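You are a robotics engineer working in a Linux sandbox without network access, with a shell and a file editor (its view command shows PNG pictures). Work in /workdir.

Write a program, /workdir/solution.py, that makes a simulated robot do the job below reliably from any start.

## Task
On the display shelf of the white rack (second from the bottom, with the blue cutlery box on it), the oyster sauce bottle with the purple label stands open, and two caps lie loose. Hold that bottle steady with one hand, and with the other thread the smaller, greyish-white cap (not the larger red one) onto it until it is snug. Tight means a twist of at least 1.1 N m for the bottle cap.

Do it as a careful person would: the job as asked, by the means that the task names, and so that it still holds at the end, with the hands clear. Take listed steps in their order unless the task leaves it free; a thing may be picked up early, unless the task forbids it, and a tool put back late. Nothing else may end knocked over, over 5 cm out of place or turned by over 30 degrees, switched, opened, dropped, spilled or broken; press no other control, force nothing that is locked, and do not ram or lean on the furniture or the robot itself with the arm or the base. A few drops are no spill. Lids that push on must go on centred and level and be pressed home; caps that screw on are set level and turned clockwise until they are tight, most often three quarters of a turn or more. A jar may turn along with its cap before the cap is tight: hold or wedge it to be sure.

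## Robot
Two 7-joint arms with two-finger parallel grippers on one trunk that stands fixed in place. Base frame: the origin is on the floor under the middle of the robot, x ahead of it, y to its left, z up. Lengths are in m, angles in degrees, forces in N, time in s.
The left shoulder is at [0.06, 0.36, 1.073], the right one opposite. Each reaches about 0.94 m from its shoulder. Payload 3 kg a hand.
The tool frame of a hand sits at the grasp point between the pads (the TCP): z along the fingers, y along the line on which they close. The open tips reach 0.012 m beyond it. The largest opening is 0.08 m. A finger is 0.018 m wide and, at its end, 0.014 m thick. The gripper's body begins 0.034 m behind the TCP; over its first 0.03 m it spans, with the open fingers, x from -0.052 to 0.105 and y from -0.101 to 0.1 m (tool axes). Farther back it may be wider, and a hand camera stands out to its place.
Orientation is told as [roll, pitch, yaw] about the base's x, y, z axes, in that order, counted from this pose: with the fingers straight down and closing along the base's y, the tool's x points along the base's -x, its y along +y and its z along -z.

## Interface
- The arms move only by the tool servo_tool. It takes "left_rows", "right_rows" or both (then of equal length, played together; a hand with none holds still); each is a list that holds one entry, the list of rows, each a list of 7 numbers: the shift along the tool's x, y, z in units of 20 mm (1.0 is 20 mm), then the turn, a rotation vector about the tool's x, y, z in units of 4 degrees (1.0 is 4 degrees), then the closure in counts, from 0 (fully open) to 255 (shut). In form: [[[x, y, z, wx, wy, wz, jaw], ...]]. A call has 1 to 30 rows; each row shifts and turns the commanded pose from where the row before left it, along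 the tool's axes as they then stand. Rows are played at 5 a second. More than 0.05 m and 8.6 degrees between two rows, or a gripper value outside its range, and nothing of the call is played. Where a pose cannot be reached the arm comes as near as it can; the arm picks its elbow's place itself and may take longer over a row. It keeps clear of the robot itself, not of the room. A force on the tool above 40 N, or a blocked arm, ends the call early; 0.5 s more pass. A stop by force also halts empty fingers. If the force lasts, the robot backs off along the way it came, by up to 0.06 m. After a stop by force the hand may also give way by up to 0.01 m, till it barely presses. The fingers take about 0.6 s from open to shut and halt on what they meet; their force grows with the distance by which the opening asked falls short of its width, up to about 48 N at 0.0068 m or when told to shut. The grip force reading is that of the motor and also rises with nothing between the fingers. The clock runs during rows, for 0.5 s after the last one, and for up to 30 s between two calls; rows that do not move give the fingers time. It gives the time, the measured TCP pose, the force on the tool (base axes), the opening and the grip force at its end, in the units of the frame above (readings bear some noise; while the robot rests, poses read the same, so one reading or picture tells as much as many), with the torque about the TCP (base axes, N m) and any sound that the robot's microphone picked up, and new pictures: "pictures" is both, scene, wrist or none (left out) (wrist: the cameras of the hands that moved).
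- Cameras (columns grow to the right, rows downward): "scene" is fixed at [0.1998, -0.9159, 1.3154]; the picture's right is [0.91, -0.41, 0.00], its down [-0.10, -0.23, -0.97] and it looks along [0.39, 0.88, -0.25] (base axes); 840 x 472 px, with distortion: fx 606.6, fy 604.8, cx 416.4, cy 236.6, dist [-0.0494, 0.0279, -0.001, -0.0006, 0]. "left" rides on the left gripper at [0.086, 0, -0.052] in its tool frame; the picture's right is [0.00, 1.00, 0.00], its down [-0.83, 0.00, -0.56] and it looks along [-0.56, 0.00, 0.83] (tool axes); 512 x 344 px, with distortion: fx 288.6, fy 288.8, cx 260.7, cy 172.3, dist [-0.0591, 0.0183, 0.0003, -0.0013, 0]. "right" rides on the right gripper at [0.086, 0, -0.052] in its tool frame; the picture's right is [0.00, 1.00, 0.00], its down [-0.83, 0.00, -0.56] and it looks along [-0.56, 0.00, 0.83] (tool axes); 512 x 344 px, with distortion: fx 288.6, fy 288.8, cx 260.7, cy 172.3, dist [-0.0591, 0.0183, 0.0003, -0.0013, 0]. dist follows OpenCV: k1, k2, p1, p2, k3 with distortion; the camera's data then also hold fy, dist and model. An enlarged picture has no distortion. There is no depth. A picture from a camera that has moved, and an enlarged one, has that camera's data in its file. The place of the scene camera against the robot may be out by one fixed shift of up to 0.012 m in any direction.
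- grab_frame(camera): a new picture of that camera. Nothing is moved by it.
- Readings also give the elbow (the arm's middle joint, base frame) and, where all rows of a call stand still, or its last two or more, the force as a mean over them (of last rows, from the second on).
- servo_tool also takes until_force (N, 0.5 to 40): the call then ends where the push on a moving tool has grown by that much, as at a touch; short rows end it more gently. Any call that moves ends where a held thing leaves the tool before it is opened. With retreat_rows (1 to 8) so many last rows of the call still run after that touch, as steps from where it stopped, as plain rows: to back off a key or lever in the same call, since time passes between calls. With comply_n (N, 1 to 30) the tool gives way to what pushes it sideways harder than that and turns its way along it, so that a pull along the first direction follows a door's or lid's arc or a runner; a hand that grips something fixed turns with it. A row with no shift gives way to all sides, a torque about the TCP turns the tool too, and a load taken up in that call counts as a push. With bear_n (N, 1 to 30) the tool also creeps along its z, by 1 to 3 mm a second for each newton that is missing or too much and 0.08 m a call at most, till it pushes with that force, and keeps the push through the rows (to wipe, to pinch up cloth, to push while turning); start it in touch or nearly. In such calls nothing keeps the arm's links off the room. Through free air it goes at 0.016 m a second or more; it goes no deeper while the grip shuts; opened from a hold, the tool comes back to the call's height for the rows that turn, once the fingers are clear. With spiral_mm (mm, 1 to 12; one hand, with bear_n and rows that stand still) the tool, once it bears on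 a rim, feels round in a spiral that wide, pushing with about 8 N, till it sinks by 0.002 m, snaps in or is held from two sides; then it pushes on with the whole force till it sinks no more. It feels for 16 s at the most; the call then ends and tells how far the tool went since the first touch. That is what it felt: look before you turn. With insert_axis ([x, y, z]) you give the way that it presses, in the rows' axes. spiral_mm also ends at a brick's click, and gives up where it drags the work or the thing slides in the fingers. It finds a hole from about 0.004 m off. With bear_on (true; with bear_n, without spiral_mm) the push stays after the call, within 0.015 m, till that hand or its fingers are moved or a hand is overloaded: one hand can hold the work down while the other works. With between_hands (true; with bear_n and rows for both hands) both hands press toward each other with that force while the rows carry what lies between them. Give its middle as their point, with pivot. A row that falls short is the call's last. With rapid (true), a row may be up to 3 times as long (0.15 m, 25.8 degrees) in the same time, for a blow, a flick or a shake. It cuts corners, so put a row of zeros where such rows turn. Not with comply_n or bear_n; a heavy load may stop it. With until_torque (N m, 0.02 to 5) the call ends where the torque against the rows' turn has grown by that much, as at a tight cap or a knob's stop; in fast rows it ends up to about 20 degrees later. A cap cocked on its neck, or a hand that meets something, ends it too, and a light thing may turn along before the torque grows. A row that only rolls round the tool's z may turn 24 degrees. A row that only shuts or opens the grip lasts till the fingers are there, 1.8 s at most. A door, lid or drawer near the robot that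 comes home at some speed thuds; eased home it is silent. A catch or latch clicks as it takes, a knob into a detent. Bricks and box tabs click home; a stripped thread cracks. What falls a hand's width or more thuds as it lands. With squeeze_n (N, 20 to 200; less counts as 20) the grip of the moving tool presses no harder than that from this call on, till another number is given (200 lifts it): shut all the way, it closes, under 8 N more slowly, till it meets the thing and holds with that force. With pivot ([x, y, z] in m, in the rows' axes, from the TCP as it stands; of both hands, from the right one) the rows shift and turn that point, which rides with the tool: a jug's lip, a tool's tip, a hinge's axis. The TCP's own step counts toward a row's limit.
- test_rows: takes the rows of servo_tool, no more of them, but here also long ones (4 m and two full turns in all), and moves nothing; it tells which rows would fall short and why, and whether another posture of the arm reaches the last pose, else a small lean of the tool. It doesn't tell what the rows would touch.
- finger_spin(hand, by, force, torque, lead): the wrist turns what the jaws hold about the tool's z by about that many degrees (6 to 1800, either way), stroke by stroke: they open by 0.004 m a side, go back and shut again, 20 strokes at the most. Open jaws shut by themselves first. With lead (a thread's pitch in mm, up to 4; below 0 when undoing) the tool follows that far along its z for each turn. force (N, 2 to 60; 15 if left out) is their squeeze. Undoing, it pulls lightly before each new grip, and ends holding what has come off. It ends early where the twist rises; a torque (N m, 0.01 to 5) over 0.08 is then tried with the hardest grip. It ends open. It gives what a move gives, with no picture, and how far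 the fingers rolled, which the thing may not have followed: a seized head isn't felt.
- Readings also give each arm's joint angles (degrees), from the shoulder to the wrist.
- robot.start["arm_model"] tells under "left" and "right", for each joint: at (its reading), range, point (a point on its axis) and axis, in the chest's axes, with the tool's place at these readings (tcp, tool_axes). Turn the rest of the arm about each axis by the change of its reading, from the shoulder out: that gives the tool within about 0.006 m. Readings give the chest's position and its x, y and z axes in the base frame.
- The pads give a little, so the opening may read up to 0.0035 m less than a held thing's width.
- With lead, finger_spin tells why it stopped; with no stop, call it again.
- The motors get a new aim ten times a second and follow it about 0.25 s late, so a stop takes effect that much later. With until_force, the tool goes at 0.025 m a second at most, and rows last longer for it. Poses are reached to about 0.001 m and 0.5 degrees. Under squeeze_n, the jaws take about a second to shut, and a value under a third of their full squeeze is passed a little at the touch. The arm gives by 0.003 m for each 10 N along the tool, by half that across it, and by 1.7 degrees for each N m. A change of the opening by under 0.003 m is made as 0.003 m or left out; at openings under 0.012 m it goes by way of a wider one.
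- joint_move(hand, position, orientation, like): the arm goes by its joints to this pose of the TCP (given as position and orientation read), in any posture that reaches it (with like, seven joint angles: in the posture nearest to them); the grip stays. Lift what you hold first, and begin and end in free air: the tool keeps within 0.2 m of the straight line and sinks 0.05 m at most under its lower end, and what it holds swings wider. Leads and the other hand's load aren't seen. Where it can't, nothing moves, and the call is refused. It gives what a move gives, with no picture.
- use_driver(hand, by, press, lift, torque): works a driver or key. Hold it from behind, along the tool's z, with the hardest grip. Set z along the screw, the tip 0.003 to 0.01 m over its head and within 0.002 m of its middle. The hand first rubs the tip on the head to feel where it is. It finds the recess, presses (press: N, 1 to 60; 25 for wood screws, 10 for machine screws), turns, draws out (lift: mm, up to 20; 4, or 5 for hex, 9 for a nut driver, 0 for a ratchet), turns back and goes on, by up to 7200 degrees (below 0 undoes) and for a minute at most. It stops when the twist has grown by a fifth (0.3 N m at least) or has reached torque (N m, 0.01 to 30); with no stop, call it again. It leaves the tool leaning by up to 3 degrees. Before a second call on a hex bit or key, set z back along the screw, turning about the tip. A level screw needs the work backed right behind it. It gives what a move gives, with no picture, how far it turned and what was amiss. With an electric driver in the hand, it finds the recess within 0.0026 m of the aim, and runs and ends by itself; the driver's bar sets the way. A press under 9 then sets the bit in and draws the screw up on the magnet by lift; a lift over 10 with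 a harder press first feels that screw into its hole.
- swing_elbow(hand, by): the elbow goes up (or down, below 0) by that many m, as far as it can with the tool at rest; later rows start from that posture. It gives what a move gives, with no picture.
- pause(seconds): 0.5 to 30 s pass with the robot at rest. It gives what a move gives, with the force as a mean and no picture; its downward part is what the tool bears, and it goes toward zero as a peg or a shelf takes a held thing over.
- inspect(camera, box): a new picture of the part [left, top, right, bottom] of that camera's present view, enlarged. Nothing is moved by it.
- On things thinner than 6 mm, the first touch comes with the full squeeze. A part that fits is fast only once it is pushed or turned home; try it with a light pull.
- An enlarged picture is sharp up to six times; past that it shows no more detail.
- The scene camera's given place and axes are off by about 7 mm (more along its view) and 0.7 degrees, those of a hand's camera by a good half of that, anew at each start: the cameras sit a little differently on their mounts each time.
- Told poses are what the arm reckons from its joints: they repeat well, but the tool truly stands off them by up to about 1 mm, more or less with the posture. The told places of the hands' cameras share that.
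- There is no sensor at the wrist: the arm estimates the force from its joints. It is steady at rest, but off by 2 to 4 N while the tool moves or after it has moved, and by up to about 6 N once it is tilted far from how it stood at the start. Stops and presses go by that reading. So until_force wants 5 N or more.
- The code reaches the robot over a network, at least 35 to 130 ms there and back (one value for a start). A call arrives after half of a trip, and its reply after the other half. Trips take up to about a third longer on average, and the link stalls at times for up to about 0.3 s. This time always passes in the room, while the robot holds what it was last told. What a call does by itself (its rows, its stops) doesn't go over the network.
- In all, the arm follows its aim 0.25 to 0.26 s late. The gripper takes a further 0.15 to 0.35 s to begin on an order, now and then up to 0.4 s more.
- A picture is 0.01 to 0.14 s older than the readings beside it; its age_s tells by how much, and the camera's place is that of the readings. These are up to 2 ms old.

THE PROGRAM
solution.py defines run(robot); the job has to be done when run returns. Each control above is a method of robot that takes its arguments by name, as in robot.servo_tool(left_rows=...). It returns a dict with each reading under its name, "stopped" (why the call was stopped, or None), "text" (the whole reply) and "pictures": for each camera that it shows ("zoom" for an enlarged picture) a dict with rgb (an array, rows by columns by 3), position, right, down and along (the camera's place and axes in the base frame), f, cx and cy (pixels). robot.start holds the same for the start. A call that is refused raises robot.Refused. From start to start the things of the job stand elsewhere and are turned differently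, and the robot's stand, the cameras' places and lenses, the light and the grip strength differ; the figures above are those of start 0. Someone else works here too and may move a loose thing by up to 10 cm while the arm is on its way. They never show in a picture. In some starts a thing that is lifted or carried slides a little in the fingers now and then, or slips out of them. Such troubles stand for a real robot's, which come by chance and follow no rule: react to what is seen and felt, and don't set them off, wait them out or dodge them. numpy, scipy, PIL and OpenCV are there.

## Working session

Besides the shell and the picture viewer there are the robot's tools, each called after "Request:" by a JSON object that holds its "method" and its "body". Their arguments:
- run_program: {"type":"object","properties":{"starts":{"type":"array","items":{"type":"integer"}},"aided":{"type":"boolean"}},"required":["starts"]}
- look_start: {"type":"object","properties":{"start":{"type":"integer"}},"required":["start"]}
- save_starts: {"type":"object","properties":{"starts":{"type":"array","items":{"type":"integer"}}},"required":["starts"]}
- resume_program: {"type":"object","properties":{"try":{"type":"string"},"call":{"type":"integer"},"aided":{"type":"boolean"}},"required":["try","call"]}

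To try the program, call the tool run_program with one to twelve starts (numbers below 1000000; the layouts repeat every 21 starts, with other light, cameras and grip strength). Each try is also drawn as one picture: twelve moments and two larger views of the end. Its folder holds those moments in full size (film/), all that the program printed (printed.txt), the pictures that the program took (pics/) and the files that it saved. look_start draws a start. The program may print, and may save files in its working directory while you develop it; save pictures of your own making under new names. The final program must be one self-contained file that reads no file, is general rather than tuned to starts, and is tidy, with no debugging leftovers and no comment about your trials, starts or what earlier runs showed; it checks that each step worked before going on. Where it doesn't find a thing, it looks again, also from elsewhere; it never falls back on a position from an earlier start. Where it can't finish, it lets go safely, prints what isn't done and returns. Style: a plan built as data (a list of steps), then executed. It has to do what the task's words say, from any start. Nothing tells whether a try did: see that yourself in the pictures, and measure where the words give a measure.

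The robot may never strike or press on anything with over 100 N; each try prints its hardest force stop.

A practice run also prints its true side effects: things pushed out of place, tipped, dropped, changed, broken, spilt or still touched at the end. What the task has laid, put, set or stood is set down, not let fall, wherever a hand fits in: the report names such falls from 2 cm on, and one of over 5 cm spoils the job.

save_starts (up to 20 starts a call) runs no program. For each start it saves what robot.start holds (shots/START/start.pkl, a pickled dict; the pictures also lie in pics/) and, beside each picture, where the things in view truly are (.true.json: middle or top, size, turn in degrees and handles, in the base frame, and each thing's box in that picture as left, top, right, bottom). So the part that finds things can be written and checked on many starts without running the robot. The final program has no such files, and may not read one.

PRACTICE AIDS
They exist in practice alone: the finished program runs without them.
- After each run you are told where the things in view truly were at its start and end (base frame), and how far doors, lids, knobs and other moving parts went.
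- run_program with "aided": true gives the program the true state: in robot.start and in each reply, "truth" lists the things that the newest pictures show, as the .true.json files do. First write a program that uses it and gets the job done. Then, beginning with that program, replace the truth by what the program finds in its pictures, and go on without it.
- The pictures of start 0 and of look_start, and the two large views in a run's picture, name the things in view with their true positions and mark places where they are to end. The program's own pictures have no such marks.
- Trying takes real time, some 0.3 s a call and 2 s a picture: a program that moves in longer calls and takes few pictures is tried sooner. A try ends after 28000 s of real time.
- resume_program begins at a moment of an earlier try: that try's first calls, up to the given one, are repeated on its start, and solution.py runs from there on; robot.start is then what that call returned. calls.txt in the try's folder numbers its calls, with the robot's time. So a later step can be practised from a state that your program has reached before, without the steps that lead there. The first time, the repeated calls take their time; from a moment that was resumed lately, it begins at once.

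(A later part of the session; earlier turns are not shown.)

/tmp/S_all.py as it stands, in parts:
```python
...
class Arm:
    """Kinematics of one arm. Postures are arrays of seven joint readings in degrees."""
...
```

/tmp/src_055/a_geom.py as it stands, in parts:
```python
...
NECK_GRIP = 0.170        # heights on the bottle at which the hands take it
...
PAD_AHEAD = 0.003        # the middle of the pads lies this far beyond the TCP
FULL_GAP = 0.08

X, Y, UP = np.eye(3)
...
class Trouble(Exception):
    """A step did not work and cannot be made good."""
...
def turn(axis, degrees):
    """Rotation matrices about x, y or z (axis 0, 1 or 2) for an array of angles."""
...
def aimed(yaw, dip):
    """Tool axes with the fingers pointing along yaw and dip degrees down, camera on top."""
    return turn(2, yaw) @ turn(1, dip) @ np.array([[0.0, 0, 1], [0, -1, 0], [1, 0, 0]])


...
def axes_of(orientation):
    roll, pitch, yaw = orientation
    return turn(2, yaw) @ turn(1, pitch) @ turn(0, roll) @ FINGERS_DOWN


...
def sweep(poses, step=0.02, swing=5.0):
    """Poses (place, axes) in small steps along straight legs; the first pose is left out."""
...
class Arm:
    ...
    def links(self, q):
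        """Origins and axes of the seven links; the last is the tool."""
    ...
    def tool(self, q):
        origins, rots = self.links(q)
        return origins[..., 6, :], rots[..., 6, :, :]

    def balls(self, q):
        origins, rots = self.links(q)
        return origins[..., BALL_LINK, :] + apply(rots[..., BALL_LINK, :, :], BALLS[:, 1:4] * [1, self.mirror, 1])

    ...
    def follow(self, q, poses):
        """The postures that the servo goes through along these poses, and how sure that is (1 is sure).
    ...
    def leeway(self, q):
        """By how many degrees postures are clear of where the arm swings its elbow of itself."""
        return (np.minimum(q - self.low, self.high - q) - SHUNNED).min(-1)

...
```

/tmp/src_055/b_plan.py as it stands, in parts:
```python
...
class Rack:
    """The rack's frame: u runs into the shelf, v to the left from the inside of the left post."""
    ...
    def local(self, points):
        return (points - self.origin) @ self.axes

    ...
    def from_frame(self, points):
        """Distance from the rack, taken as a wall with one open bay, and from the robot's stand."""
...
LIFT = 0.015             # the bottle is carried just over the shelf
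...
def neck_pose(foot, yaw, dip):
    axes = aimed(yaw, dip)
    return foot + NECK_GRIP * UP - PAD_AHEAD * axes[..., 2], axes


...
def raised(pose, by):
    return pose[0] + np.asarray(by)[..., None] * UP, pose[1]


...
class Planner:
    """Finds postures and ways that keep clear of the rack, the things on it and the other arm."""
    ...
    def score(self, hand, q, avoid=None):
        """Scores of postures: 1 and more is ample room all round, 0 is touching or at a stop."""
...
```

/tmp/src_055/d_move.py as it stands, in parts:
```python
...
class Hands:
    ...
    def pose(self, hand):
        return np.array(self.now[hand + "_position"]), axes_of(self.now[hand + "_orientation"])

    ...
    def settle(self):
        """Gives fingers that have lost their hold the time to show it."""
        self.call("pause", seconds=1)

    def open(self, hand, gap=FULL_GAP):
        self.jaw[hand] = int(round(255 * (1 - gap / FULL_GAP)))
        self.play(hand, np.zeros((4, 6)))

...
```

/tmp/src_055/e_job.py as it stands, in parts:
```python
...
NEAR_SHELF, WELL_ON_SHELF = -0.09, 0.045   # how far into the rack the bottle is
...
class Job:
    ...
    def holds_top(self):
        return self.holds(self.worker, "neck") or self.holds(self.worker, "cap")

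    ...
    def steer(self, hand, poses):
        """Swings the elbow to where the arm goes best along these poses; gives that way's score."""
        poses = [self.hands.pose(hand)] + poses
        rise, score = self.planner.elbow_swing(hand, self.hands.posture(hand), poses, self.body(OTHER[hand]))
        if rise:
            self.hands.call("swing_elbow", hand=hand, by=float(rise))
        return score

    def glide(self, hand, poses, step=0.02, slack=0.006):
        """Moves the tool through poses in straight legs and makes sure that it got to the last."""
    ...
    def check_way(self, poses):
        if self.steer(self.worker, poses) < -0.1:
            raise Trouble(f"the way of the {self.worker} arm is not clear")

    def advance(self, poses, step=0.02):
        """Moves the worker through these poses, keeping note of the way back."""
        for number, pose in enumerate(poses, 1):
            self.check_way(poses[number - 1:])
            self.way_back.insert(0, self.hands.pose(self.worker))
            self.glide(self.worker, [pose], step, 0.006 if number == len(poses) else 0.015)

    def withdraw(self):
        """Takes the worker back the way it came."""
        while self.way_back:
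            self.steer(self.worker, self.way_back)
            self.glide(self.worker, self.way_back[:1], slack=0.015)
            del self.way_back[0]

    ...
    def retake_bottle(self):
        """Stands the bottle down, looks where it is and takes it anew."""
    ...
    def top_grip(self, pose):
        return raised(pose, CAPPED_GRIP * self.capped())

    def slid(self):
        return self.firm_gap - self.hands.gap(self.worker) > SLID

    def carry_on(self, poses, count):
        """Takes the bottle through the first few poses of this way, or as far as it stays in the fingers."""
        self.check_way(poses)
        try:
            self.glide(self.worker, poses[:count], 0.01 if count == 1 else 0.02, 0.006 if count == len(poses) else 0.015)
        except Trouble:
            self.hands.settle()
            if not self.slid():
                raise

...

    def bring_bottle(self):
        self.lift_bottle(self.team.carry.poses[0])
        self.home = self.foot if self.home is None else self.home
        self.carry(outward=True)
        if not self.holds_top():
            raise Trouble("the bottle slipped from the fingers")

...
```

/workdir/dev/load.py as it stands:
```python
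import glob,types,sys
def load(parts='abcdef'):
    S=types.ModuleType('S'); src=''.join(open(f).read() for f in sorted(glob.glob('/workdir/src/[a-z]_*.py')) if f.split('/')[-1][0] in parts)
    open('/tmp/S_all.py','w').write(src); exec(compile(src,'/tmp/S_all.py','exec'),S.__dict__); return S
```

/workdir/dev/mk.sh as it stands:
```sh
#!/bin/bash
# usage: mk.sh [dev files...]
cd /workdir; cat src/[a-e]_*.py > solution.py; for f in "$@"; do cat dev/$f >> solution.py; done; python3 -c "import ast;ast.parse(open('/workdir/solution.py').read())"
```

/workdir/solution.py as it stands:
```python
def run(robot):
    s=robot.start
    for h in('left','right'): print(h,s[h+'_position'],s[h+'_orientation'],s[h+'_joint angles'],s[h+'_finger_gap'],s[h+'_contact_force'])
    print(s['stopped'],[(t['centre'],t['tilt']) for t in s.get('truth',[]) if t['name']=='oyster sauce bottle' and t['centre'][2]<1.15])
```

```bash
cd /workdir && grep -n "NECK_GRIP\|neck_pose\|CAPPED_GRIP\|SLID\|PAD_AHEAD" src/*.py; ls runs | tail -20; cat dev/t55.py; cat dev/pp.sh; cat dev/t30.py
```

```text
src/a_geom.py:21:NECK_GRIP = 0.170        # heights on the bottle at which the hands take it
src/a_geom.py:24:PAD_AHEAD = 0.003        # the middle of the pads lies this far beyond the TCP
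src/b_plan.py:98:def neck_pose(foot, yaw, dip):
src/b_plan.py:100:    return foot + NECK_GRIP * UP - PAD_AHEAD * axes[..., 2], axes
src/b_plan.py:104:    return (cap - PAD_AHEAD * axes[..., 2]) * [1, 1, 0] + CAP_GRIP_Z * UP, axes
src/b_plan.py:228:        ends = neck_pose(feet, yaws, np.array([w.dip for w in ways]))
src/b_plan.py:248:        pose = neck_pose(foot, yaw, dip)
src/b_plan.py:316:        place = bench + BODY_GRIP * UP - PAD_AHEAD * axes[..., 2]
src/b_plan.py:419:            feet = np.array([place for place, _ in sweep(carry.poses)]) - NECK_GRIP * UP
src/e_job.py:8:SLID = 0.00065                         # the pads give this much more once the neck has slid half off them
src/e_job.py:19:CAPPED_GRIP = 0.004                    # the capped bottle is taken this much higher than the open one
src/e_job.py:281:        self.hands.move(self.worker, [raised(pose, SHELF_Z + NECK_GRIP - 0.012 - pose[0][2])], 0.002, until_force=8)
src/e_job.py:292:        grip = self.top_grip((foot + NECK_GRIP * UP - PAD_AHEAD * axes[:, 2], axes))
src/e_job.py:297:        return raised(pose, CAPPED_GRIP * self.capped())
src/e_job.py:300:        return self.firm_gap - self.hands.gap(self.worker) > SLID
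src/e_job.py:384:            seen = find_held_bottle(views, place + PAD_AHEAD * axes[:, 2], self.mouth()[0], self.capped())
054_start151
055_start228
055_start229
055_start230
055_start231
055_start232
055_start233
055_start234
056_start229
056_start230
056_start233
057_start230
058_start230
059_start230
060_start230
061_start233
062_start233
063_start230
064_start233
065_start233
import pickle,numpy as np,glob,os,sys,re
from load import load
S=load('abc'); np.set_printoptions(suppress=True,linewidth=200,precision=2)
st=pickle.load(open('/workdir/shots/15/start.pkl','rb')); arms={h:S.Arm(h,st) for h in S.OTHER}
for R in sorted(glob.glob('/workdir/runs/'+sys.argv[1]+'_start*/')):
    pk=sorted(glob.glob(R+'survey*.pkl'))
    if not pk or not os.path.exists(R+'calls.pkl'): continue
    d=pickle.load(open(pk[-1],'rb')); o=d['origin']@S.turn(2,d['yaw']); rack=S.Rack(d['yaw'],o[0],o[1])
    f=open(R+'calls.pkl','rb'); worst={}
    while True:
        try: n,control,a,before,after,stopped=pickle.load(f)
        except EOFError: break
        if n<4: continue
        for h in arms:
            q0,q1=before[h][0],after[h][0]
            if np.abs(q0-q1).max()<1: continue
            q=np.linspace(q0,q1,8) if control=='joint_move' else q1[None]
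            c=arms[h].balls(q); room=(rack.from_frame(c+S.TIP_RISE)-S.BALL_RADIUS)[:,4:]
            k=np.unravel_index(room.argmin(),room.shape); w=(round(room[k]*1000),n,h[0],int(k[1])+4,rack.local(c[k[0],k[1]+4]))
            if control not in worst or w[0]<worst[control][0]: worst[control]=w
    print(R[14:-1],*['%s %s'%(k[:5],v) for k,v in worst.items() if k!='swing_elbow'])
#!/bin/bash
# usage: pp.sh script "args A" "args B"
cd /workdir/dev; OMP_NUM_THREADS=1 python3 $1 $2 > /tmp/p1.txt 2>&1 & OMP_NUM_THREADS=1 python3 $1 $3 > /tmp/p2.txt 2>&1; wait; cat /tmp/p1.txt /tmp/p2.txt
import sys,time,pickle,numpy as np
from tclut import *
np.set_printoptions(suppress=True,linewidth=200,precision=2)
want=list(map(int,sys.argv[1:]))
for lay in want:
    X=[x for x in D if x['s']%21==lay and x['name'].endswith('.0')][-1:]
    for x in X:
        rack=rack_of(x); foot=x['d']['foot']; cap=x['d']['cap']
        rack.fill(S.find_clutter(views_of(x),rack,foot),cap); P=S.Planner(arms,rack); out=[]; T=None
        for k in range(4):
            t=time.time(); T=P.teamwork(foot,cap,T); out.append('%s %.0fs'%(T and '%.2f'%T.score,time.time()-t))
            if T and T.score>.55: break
        print(lay,x['name'],out,T and (T.worker,T.bench,len(T.carry.poses)),flush=True)
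```

```bash
cd /workdir && ls runs/055*233* && sed -n 50,75p runs/055*233*/calls.txt | cut -c1-260; cat runs/055*233*/printed.txt
```

```text
calls.txt
film
film.png
pics
printed.txt
solution.py
50 86.1 s grab_frame
51 87.2 s servo_tool
52 88.6 s servo_tool
53 91.0 s servo_tool
54 92.1 s servo_tool
55 93.7 s servo_tool
56 95.3 s servo_tool
57 96.7 s servo_tool
58 97.9 s servo_tool
59 99.3 s servo_tool
60 104.0 s servo_tool
61 105.5 s pause
62 107.1 s pause
63 108.1 s swing_elbow
64 112.5 s servo_tool
65 113.9 s servo_tool
66 115.0 s servo_tool
67 116.4 s servo_tool
68 117.8 s servo_tool
69 119.8 s servo_tool
70 123.8 s servo_tool
71 125.1 s servo_tool
72 126.5 s servo_tool
73 128.3 s servo_tool
74 130.1 s servo_tool
75 132.0 s servo_tool
Could not bring the bottle out: stopped in row 21 (right hand): the arm was blocked (forearm on something outside); the commanded pose is now the measured one
The cap took a twist of 1.37 N m.
The cap is tight and the bottle stands in its place.
```

```bash
cd /workdir/dev && cat > t60.py <<'EOF'
import pickle,numpy as np,glob
from load import load
S=load('abc'); np.set_printoptions(suppress=True,linewidth=200,precision=2)
st=pickle.load(open('/workdir/shots/15/start.pkl','rb')); arms={h:S.Arm(h,st) for h in S.OTHER}
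for R in sorted(glob.glob('/workdir/runs/056_start233/')):
    d=pickle.load(open(sorted(glob.glob(R+'survey*.pkl'))[0],'rb')); o=d['origin']@S.turn(2,d['yaw']); rack=S.Rack(d['yaw'],o[0],o[1])
    print(d['yaw'],o)
P=S.Planner(arms,rack); arm=arms['right']
q0=np.array([45.8,-51.1,-94.0,157.8,-146.8,-17.0,-119.5]); q1=np.array([94.0,-59.6,-72.2,156.2,-129.2,36.0,-95.3])
print(arm.low,arm.high)
a=(np.array([0.3905,-0.3959,0.9866]),S.axes_of([-0.8,60.2,-144.7])); b=(np.array([0.4663,-0.1191,1.0589]),S.axes_of([0.4,60.2,-148.6]))
print(arm.tool(q0)[0],arm.tool(q1)[0])
rows=S.sweep([a,b])
trail,sure=arm.follow(q0,rows); print(sure)
for q in trail: 
    c=arm.balls(q); room=(rack.from_frame(c+S.TIP_RISE)-S.BALL_RADIUS)[4:]
    print(q.round(),'%.2f'%P.score('right',q),'room %.3f ball %d'%(room.min(),room.argmin()+4),'lee %.1f'%arm.leeway(q), arm.links(q)[0][2])
for q in (q1,):
    c=arm.balls(q); room=(rack.from_frame(c+S.TIP_RISE)-S.BALL_RADIUS)[4:]
    print('real',q.round(),'%.2f'%P.score('right',q),'room %.3f ball %d'%(room.min(),room.argmin()+4),arm.links(q)[0][2])
EOF
python3 t60.py
```

```text
-45.0 [0.65 0.36 0.  ]
[-164.  -99. -164.    6. -164.  -33. -209.] [164.  99. 164. 174. 164. 179. 119.]
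[ 0.39 -0.4   0.99] [ 0.47 -0.12  1.06]
3.0894829549128575
[  46.  -51.  -94.  158. -147.  -17. -120.] 1.08 room 0.066 ball 11 lee -1.2 [-0.05 -0.6   1.27]
[  47.  -52.  -92.  160. -145.  -14. -119.] 0.95 room 0.068 ball 11 lee -2.8 [-0.05 -0.6   1.27]
[  48.  -53.  -89.  161. -144.  -10. -118.] 0.82 room 0.069 ball 11 lee -4.3 [-0.05 -0.6   1.26]
[  49.  -55.  -87.  162. -142.   -7. -116.] 0.72 room 0.068 ball 11 lee -5.6 [-0.04 -0.61  1.26]
[  51.  -56.  -85.  163. -141.   -3. -115.] 0.63 room 0.067 ball 11 lee -6.6 [-0.04 -0.61  1.26]
[  54.  -57.  -83.  164. -140.    1. -113.] 0.58 room 0.065 ball 11 lee -7.3 [-0.03 -0.62  1.25]
[  57.  -58.  -81.  164. -139.    5. -110.] 0.55 room 0.062 ball 11 lee -7.6 [-0.02 -0.62  1.25]
[  60.  -59.  -79.  164. -139.    9. -108.] 0.55 room 0.059 ball 11 lee -7.6 [-0.   -0.63  1.25]
[  64.  -59.  -77.  164. -138.   12. -105.] 0.57 room 0.054 ball 10 lee -7.3 [ 0.02 -0.63  1.25]
[  68.  -59.  -75.  164. -137.   15. -102.] 0.62 room 0.048 ball 10 lee -6.7 [ 0.03 -0.63  1.25]
[  71.  -59.  -74.  163. -136.   19.  -99.] 0.69 room 0.040 ball 9 lee -5.9 [ 0.05 -0.63  1.26]
[  75.  -58.  -72.  162. -135.   21.  -97.] 0.79 room 0.032 ball 9 lee -4.7 [ 0.07 -0.63  1.26]
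[  79.  -57.  -71.  160. -134.   24.  -95.] 0.64 room 0.026 ball 9 lee -3.4 [ 0.09 -0.62  1.27]
[  84.  -55.  -70.  159. -133.   26.  -93.] 0.53 room 0.021 ball 9 lee -1.8 [ 0.11 -0.61  1.28]
[  88.  -54.  -70.  157. -131.   29.  -91.] 0.47 room 0.019 ball 9 lee -0.1 [ 0.13 -0.6   1.28]
[  92.  -53.  -70.  155. -130.   31.  -89.] 0.44 room 0.017 ball 9 lee 1.9 [ 0.14 -0.59  1.29]
real [  94.  -60.  -72.  156. -129.   36.  -95.] -0.11 room -0.004 ball 9 [ 0.16 -0.61  1.25]
```

```bash
cd /workdir && python3 - <<'EOF'
import re
def sub(path, old, new, n=1):
    s=open(path).read(); assert s.count(old)==n,(path,old,s.count(old)); open(path,'w').write(s.replace(old,new))
A,B,E='src/a_geom.py','src/b_plan.py','src/e_job.py'
sub(A,"NECK_GRIP = 0.170        #","NECK_GRIP = 0.166        #")
sub(A,"FULL_GAP = 0.08\n","NECK_DEPTH = 0.001       # the neck is taken deep in the fingers, this far behind the TCP\nFULL_GAP = 0.08\n")
sub(B,'''def neck_pose(foot, yaw, dip):
    axes = aimed(yaw, dip)
    return foot + NECK_GRIP * UP - PAD_AHEAD * axes[..., 2], axes
''','''def neck_pose(foot, axes):
    return foot + NECK_GRIP * UP + NECK_DEPTH * axes[..., 2], axes
''')
sub(B,"neck_pose(feet, yaws, np.array([w.dip for w in ways]))","neck_pose(feet, aimed(yaws, np.array([w.dip for w in ways])))")
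sub(B,"neck_pose(foot, yaw, dip)","neck_pose(foot, aimed(yaw, dip))")
sub(E,"SLID = 0.00065 ","SLID = 0.00055 ")
sub(E,"CAPPED_GRIP = 0.004 ","CAPPED_GRIP = 0.006 ")
sub(E,"self.top_grip((foot + NECK_GRIP * UP - PAD_AHEAD * axes[:, 2], axes))","self.top_grip(neck_pose(foot, axes))")
sub(E,'''    def advance(self, poses, step=0.02):
        """Moves the worker through these poses, keeping note of the way back."""
        for number''','''    def in_stages(self, poses):
        """These poses with long legs split, so that the elbow can be steered on the way."""
        return sweep([self.hands.pose(self.worker)] + poses, 0.12, 45)

    def advance(self, poses, step=0.02):
        """Moves the worker through these poses, keeping note of the way back."""
        poses = self.in_stages(poses)
        for number''')
sub(E,'''        while self.way_back:
            self.steer(self.worker, self.way_back)
''','''        self.way_back = self.way_back and self.in_stages(self.way_back)
        while self.way_back:
            self.steer(self.worker, self.way_back)
''')
s=open(E).read()
i=s.index("    def carry_on(self"); j=s.index("    def bring_bottle")
s=s[:i]+'''    def carry_through(self, poses, step, slack):
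        """Takes the bottle through these poses, or as far as it stays in the fingers."""
        try:
            self.glide(self.worker, poses, step, slack)
        except Trouble:
            self.hands.settle()
            if not self.slid():
                raise

    def carry(self, outward):
        """Carries the bottle to the bench or back, slowly and in short stages while it is near the shelf.

        Whenever it has slid in the fingers, it is stood down well within the shelf's edge and taken anew.
        """
        poses = [self.top_grip(pose) for pose in self.team.carry.poses[1:]]
        stages = poses[:1] + sweep(poses, 0.05, 15)
        places = np.array([place for place, _ in stages])
        depths = self.rack.local(places)[:, 0]

        def nearest():
            return np.linalg.norm(places - self.hands.pose(self.worker)[0], axis=-1).argmin()

        at = nearest()
        for _ in range(len(stages) + 24):
            ahead = range(at + 1, len(stages)) if outward else range(at - 1, -1, -1)
            if not ahead:
                return
            if not self.slid():
                near = depths[[at, ahead[0]]].max() > NEAR_SHELF
                leg = ahead[:1 if near else 2]
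                self.check_way([stages[k] for k in ahead])
                self.carry_through([stages[k] for k in leg], 0.005 if near else 0.02, 0.006 if leg == ahead else 0.015)
                at = leg[-1]
                continue
            safe = max((k for k in range(at + 1) if depths[k] > WELL_ON_SHELF), default=0)
            if safe < at and self.holds_top():
                self.carry_through([raised(pose, LIFT) for pose in stages[safe:at + 1][::-1]], 0.01, 0.015)
            self.retake_bottle()
            at = nearest()
        raise Trouble("the bottle keeps sliding in the fingers")

'''+s[j:]
open(E,'w').write(s)
EOF
diff -r /tmp/src_055 src
```

```text
diff -r /tmp/src_055/a_geom.py src/a_geom.py
21c21
< NECK_GRIP = 0.170        # heights on the bottle at which the hands take it
---
> NECK_GRIP = 0.166        # heights on the bottle at which the hands take it
24a25
> NECK_DEPTH = 0.001       # the neck is taken deep in the fingers, this far behind the TCP
diff -r /tmp/src_055/b_plan.py src/b_plan.py
98,100c98,99
< def neck_pose(foot, yaw, dip):
<     axes = aimed(yaw, dip)
<     return foot + NECK_GRIP * UP - PAD_AHEAD * axes[..., 2], axes
---
> def neck_pose(foot, axes):
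>     return foot + NECK_GRIP * UP + NECK_DEPTH * axes[..., 2], axes
228c227
<         ends = neck_pose(feet, yaws, np.array([w.dip for w in ways]))
---
>         ends = neck_pose(feet, aimed(yaws, np.array([w.dip for w in ways])))
248c247
<         pose = neck_pose(foot, yaw, dip)
---
>         pose = neck_pose(foot, aimed(yaw, dip))
diff -r /tmp/src_055/e_job.py src/e_job.py
8c8
< SLID = 0.00065                         # the pads give this much more once the neck has slid half off them
---
> SLID = 0.00055                         # the pads give this much more once the neck has slid half off them
19c19
< CAPPED_GRIP = 0.004                    # the capped bottle is taken this much higher than the open one
---
> CAPPED_GRIP = 0.006                    # the capped bottle is taken this much higher than the open one
120a121,124
>     def in_stages(self, poses):
>         """These poses with long legs split, so that the elbow can be steered on the way."""
>         return sweep([self.hands.pose(self.worker)] + poses, 0.12, 45)
> 
122a127
>         poses = self.in_stages(poses)
129a135
>         self.way_back = self.way_back and self.in_stages(self.way_back)
292c298
<         grip = self.top_grip((foot + NECK_GRIP * UP - PAD_AHEAD * axes[:, 2], axes))
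---
>         grip = self.top_grip(neck_pose(foot, axes))
302,304c308,309
<     def carry_on(self, poses, count):
<         """Takes the bottle through the first few poses of this way, or as far as it stays in the fingers."""
<         self.check_way(poses)
---
>     def carry_through(self, poses, step, slack):
>         """Takes the bottle through these poses, or as far as it stays in the fingers."""
306c311
<             self.glide(self.worker, poses[:count], 0.01 if count == 1 else 0.02, 0.006 if count == len(poses) else 0.015)
---
>             self.glide(self.worker, poses, step, slack)
313c318
<         """Carries the bottle to the bench or back, in short stages while it is near the shelf.
---
>         """Carries the bottle to the bench or back, slowly and in short stages while it is near the shelf.
321c326,330
<         at = np.linalg.norm(places - self.hands.pose(self.worker)[0], axis=-1).argmin()
---
> 
>         def nearest():
>             return np.linalg.norm(places - self.hands.pose(self.worker)[0], axis=-1).argmin()
> 
>         at = nearest()
327,329c336,340
<                 count = next(n for n, k in enumerate(ahead, 1) if depths[k] > NEAR_SHELF or k == ahead[-1])
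<                 self.carry_on([stages[k] for k in ahead], count)
<                 at = ahead[count - 1]
---
>                 near = depths[[at, ahead[0]]].max() > NEAR_SHELF
>                 leg = ahead[:1 if near else 2]
>                 self.check_way([stages[k] for k in ahead])
>                 self.carry_through([stages[k] for k in leg], 0.005 if near else 0.02, 0.006 if leg == ahead else 0.015)
>                 at = leg[-1]
333,334c344
<                 self.glide(self.worker, [raised(pose, LIFT) for pose in stages[safe:at + 1][::-1]], 0.01, slack=0.015)
<                 at = safe
---
>                 self.carry_through([raised(pose, LIFT) for pose in stages[safe:at + 1][::-1]], 0.01, 0.015)
335a346
>             at = nearest()
```

```bash
cd /workdir && dev/pp.sh t30.py "2 14 15" "18 19 20"; dev/mk.sh trace.py
```

```text
2 029_start65.0 ['0.67 3s'] ('right', array([0.55, 0.  , 0.84]), 5)
14 029_start56.0 ['0.32 11s', '0.32 7s', '0.32 7s', '0.32 6s'] ('right', array([0.3 , 0.3 , 0.92]), 9)
15 029_start57.0 ['0.34 32s', '0.34 23s', '0.34 24s', '0.34 26s'] ('right', array([0.3 , 0.3 , 0.84]), 7)
18 029_start81.0 ['0.38 30s', '0.53 19s', '0.53 6s', '0.53 7s'] ('right', array([0.3 , 0.3 , 0.92]), 10)
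19 027_start61.0 ['None 42s', '0.23 6s', '0.23 36s', '0.26 43s'] ('right', array([0.3 , 0.2 , 0.84]), 8)
20 027_start62.0 ['0.83 2s'] ('right', array([0.5 , 0.  , 0.84]), 5)
```

```bash
cd /workdir && cat dev/load.py; cat dev/tclut.py | head -30; grep -l . runs/0[45]*_start*/log.txt | while read f; do s=$(echo $f | sed 's/.*start\([0-9]*\).*/\1/'); l=$((s%21)); if [ $l = 19 -o $l = 14 -o $l = 15 -o $l = 18 ]; then echo "$f L$l $(grep '   team' $f | head -2 | tr '\n' ' ')"; fi; done
```

```text
import glob,types,sys
def load(parts='abcdef'):
    S=types.ModuleType('S'); src=''.join(open(f).read() for f in sorted(glob.glob('/workdir/src/[a-z]_*.py')) if f.split('/')[-1][0] in parts)
    open('/tmp/S_all.py','w').write(src); exec(compile(src,'/tmp/S_all.py','exec'),S.__dict__); return S
import sys,pickle,numpy as np,cv2,time
from load import load; from known import *; from ov import pic; from draw import save
from scipy import ndimage
np.set_printoptions(suppress=True,linewidth=200,precision=0)
S=load('abc'); D=pickle.load(open('/tmp/ds.pkl','rb'))
st=pickle.load(open('../shots/0/start.pkl','rb')); arms={h:S.Arm(h,st) for h in S.OTHER}
CYL={'sugar':(.153,-.691,.03,.097),'msg':(.161,-.764,.034,.144),'bamboo':(.164,-.83,.027,.108),'lid':(.073,-.565,.028,.021),'carton':(.256,-.98,.036,.233)}
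a=np.linspace(0,2*np.pi,16,endpoint=False); ring=np.stack([np.cos(a),np.sin(a),0*a],-1)
OBJ={k:np.concatenate([[u,v,.8+z]+r*ring for z in (.005,h)]) for k,(u,v,r,h) in CYL.items()}
ax=np.array([np.cos(np.radians(60.)),np.sin(np.radians(60.)),0]); sd=np.array([-ax[1],ax[0],0]); c=np.array([.236,-.499,.831])
OBJ['lying']=np.concatenate([[c+t*ax+s*r*sd for t,r in((-.12,.032),(-.05,.032),(0.02,.032),(.12,.014)) for s in(1,-1)],[c+t*ax+r*S.UP for t,r in((-.12,.032),(0,.032),(.12,.014))]])
OBJ['box']=np.array([[.189+u,-.039-.046+0.07*u*-1,z] for z in(.805,.87) for u in np.linspace(-.13,.13,5)])
def views_of(x):
    V=[]
    for s in x['shots']:
        kw={}
        v=S.View(pic(s['file']),x['d']['shifts'][s['hand']])
        if s['other'] is not None and hasattr(v,'hide'): v.hide(arms[S.OTHER[s['hand']]].balls(s['other']),S.BALL_RADIUS)
        V.append(v)
    return V
def rack_of(x):
    d=x['d']; rack=S.Rack(d['yaw'],0,0); rack.origin=d['origin']; return rack
def neck(rack,foot):
    c=rack.cells()[:,:,0]; d=np.linalg.norm((c-rack.local(foot))[...,:2],axis=-1); p=rack.passage+np.maximum(0,.02-rack.sample(rack.passage,foot[None])[0])*np.maximum(0,1-d/.08); i=np.unravel_index(d.argmin(),d.shape)
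    for t in np.arange(.04,-.03,-.002):
        lab,_=ndimage.label(p>t,np.ones((3,3)))
        if lab[i] and lab[i] in lab[0]: return t
    return -.03
def rate(x,taken):
    rack=rack_of(x); l=LAY[str(x['s']%21)]; true=S.Rack(l['yaw'],l['front'],l['capv']+.285)
runs/041_start77/log.txt L14 
runs/042_start161/log.txt L14    team right 0.45 [0.3  0.3  0.92] carry 0.49 dip 30 legs 11 entry 0.51 hold 0.66 
runs/042_start162/log.txt L15    team left 0.45 [ 0.3  -0.3   0.92] carry 0.45 dip 30 legs 8 entry 0.47 hold 0.96    team left 0.51 [ 0.3  -0.3   0.92] carry 0.51 dip 30 legs 9 entry 0.59 hold 0.96 
runs/042_start165/log.txt L18    team right 0.51 [0.3  0.3  0.84] carry 0.51 dip 30 legs 10 entry 0.70 hold 1.12 
runs/049_start183/log.txt L15    team left 0.47 [ 0.3  -0.3   0.92] carry 0.47 dip 30 legs 8 entry 0.49 hold 0.97 
runs/052_start203/log.txt L14    team right 0.40 [0.3  0.3  0.92] carry 0.40 dip 30 legs 10 entry 0.47 hold 0.54 
runs/052_start204/log.txt L15    team left 0.41 [ 0.3  -0.3   0.92] carry 0.41 dip 30 legs 8 entry 0.45 hold 0.96 
runs/052_start207/log.txt L18    team right 0.51 [0.35 0.3  0.84] carry 0.51 dip 30 legs 10 entry 0.54 hold 0.67 
runs/052_start208/log.txt L19    team right 0.50 [0.4  0.1  0.92] carry 0.50 dip 30 legs 8 entry 0.73 hold 0.85 
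runs/052_start224/log.txt L14    team right 0.41 [0.3  0.3  0.92] carry 0.41 dip 30 legs 11 entry 0.55 hold 0.48 
runs/052_start225/log.txt L15    team left 0.55 [ 0.3  -0.3   0.92] carry 0.55 dip 30 legs 9 entry 0.58 hold 0.97 
runs/053_start203/log.txt L14    team right 0.45 [0.3  0.3  0.92] carry 0.45 dip 30 legs 11 entry 0.47 hold 0.54 
runs/053_start204/log.txt L15    team left 0.54 [ 0.3  -0.3   0.92] carry 0.54 dip 30 legs 7 entry 0.61 hold 0.96 
runs/053_start207/log.txt L18    team right 0.54 [0.35 0.3  0.92] carry 0.54 dip 30 legs 10 entry 0.63 hold 0.96 
runs/053_start208/log.txt L19    team right 0.49 [0.4  0.1  0.92] carry 0.49 dip 30 legs 8 entry 0.73 hold 0.85 
runs/053_start224/log.txt L14    team right 0.39 [0.3  0.3  0.92] carry 0.39 dip 30 legs 10 entry 0.42 hold 0.48 
runs/053_start225/log.txt L15    team left 0.50 [ 0.3  -0.3   0.92] carry 0.50 dip 30 legs 8 entry 0.52 hold 0.97 
runs/056_start229/log.txt L19    team right 0.60 [0.4  0.1  0.92] carry 0.60 dip 30 legs 9 entry 0.69 hold 0.83 
```

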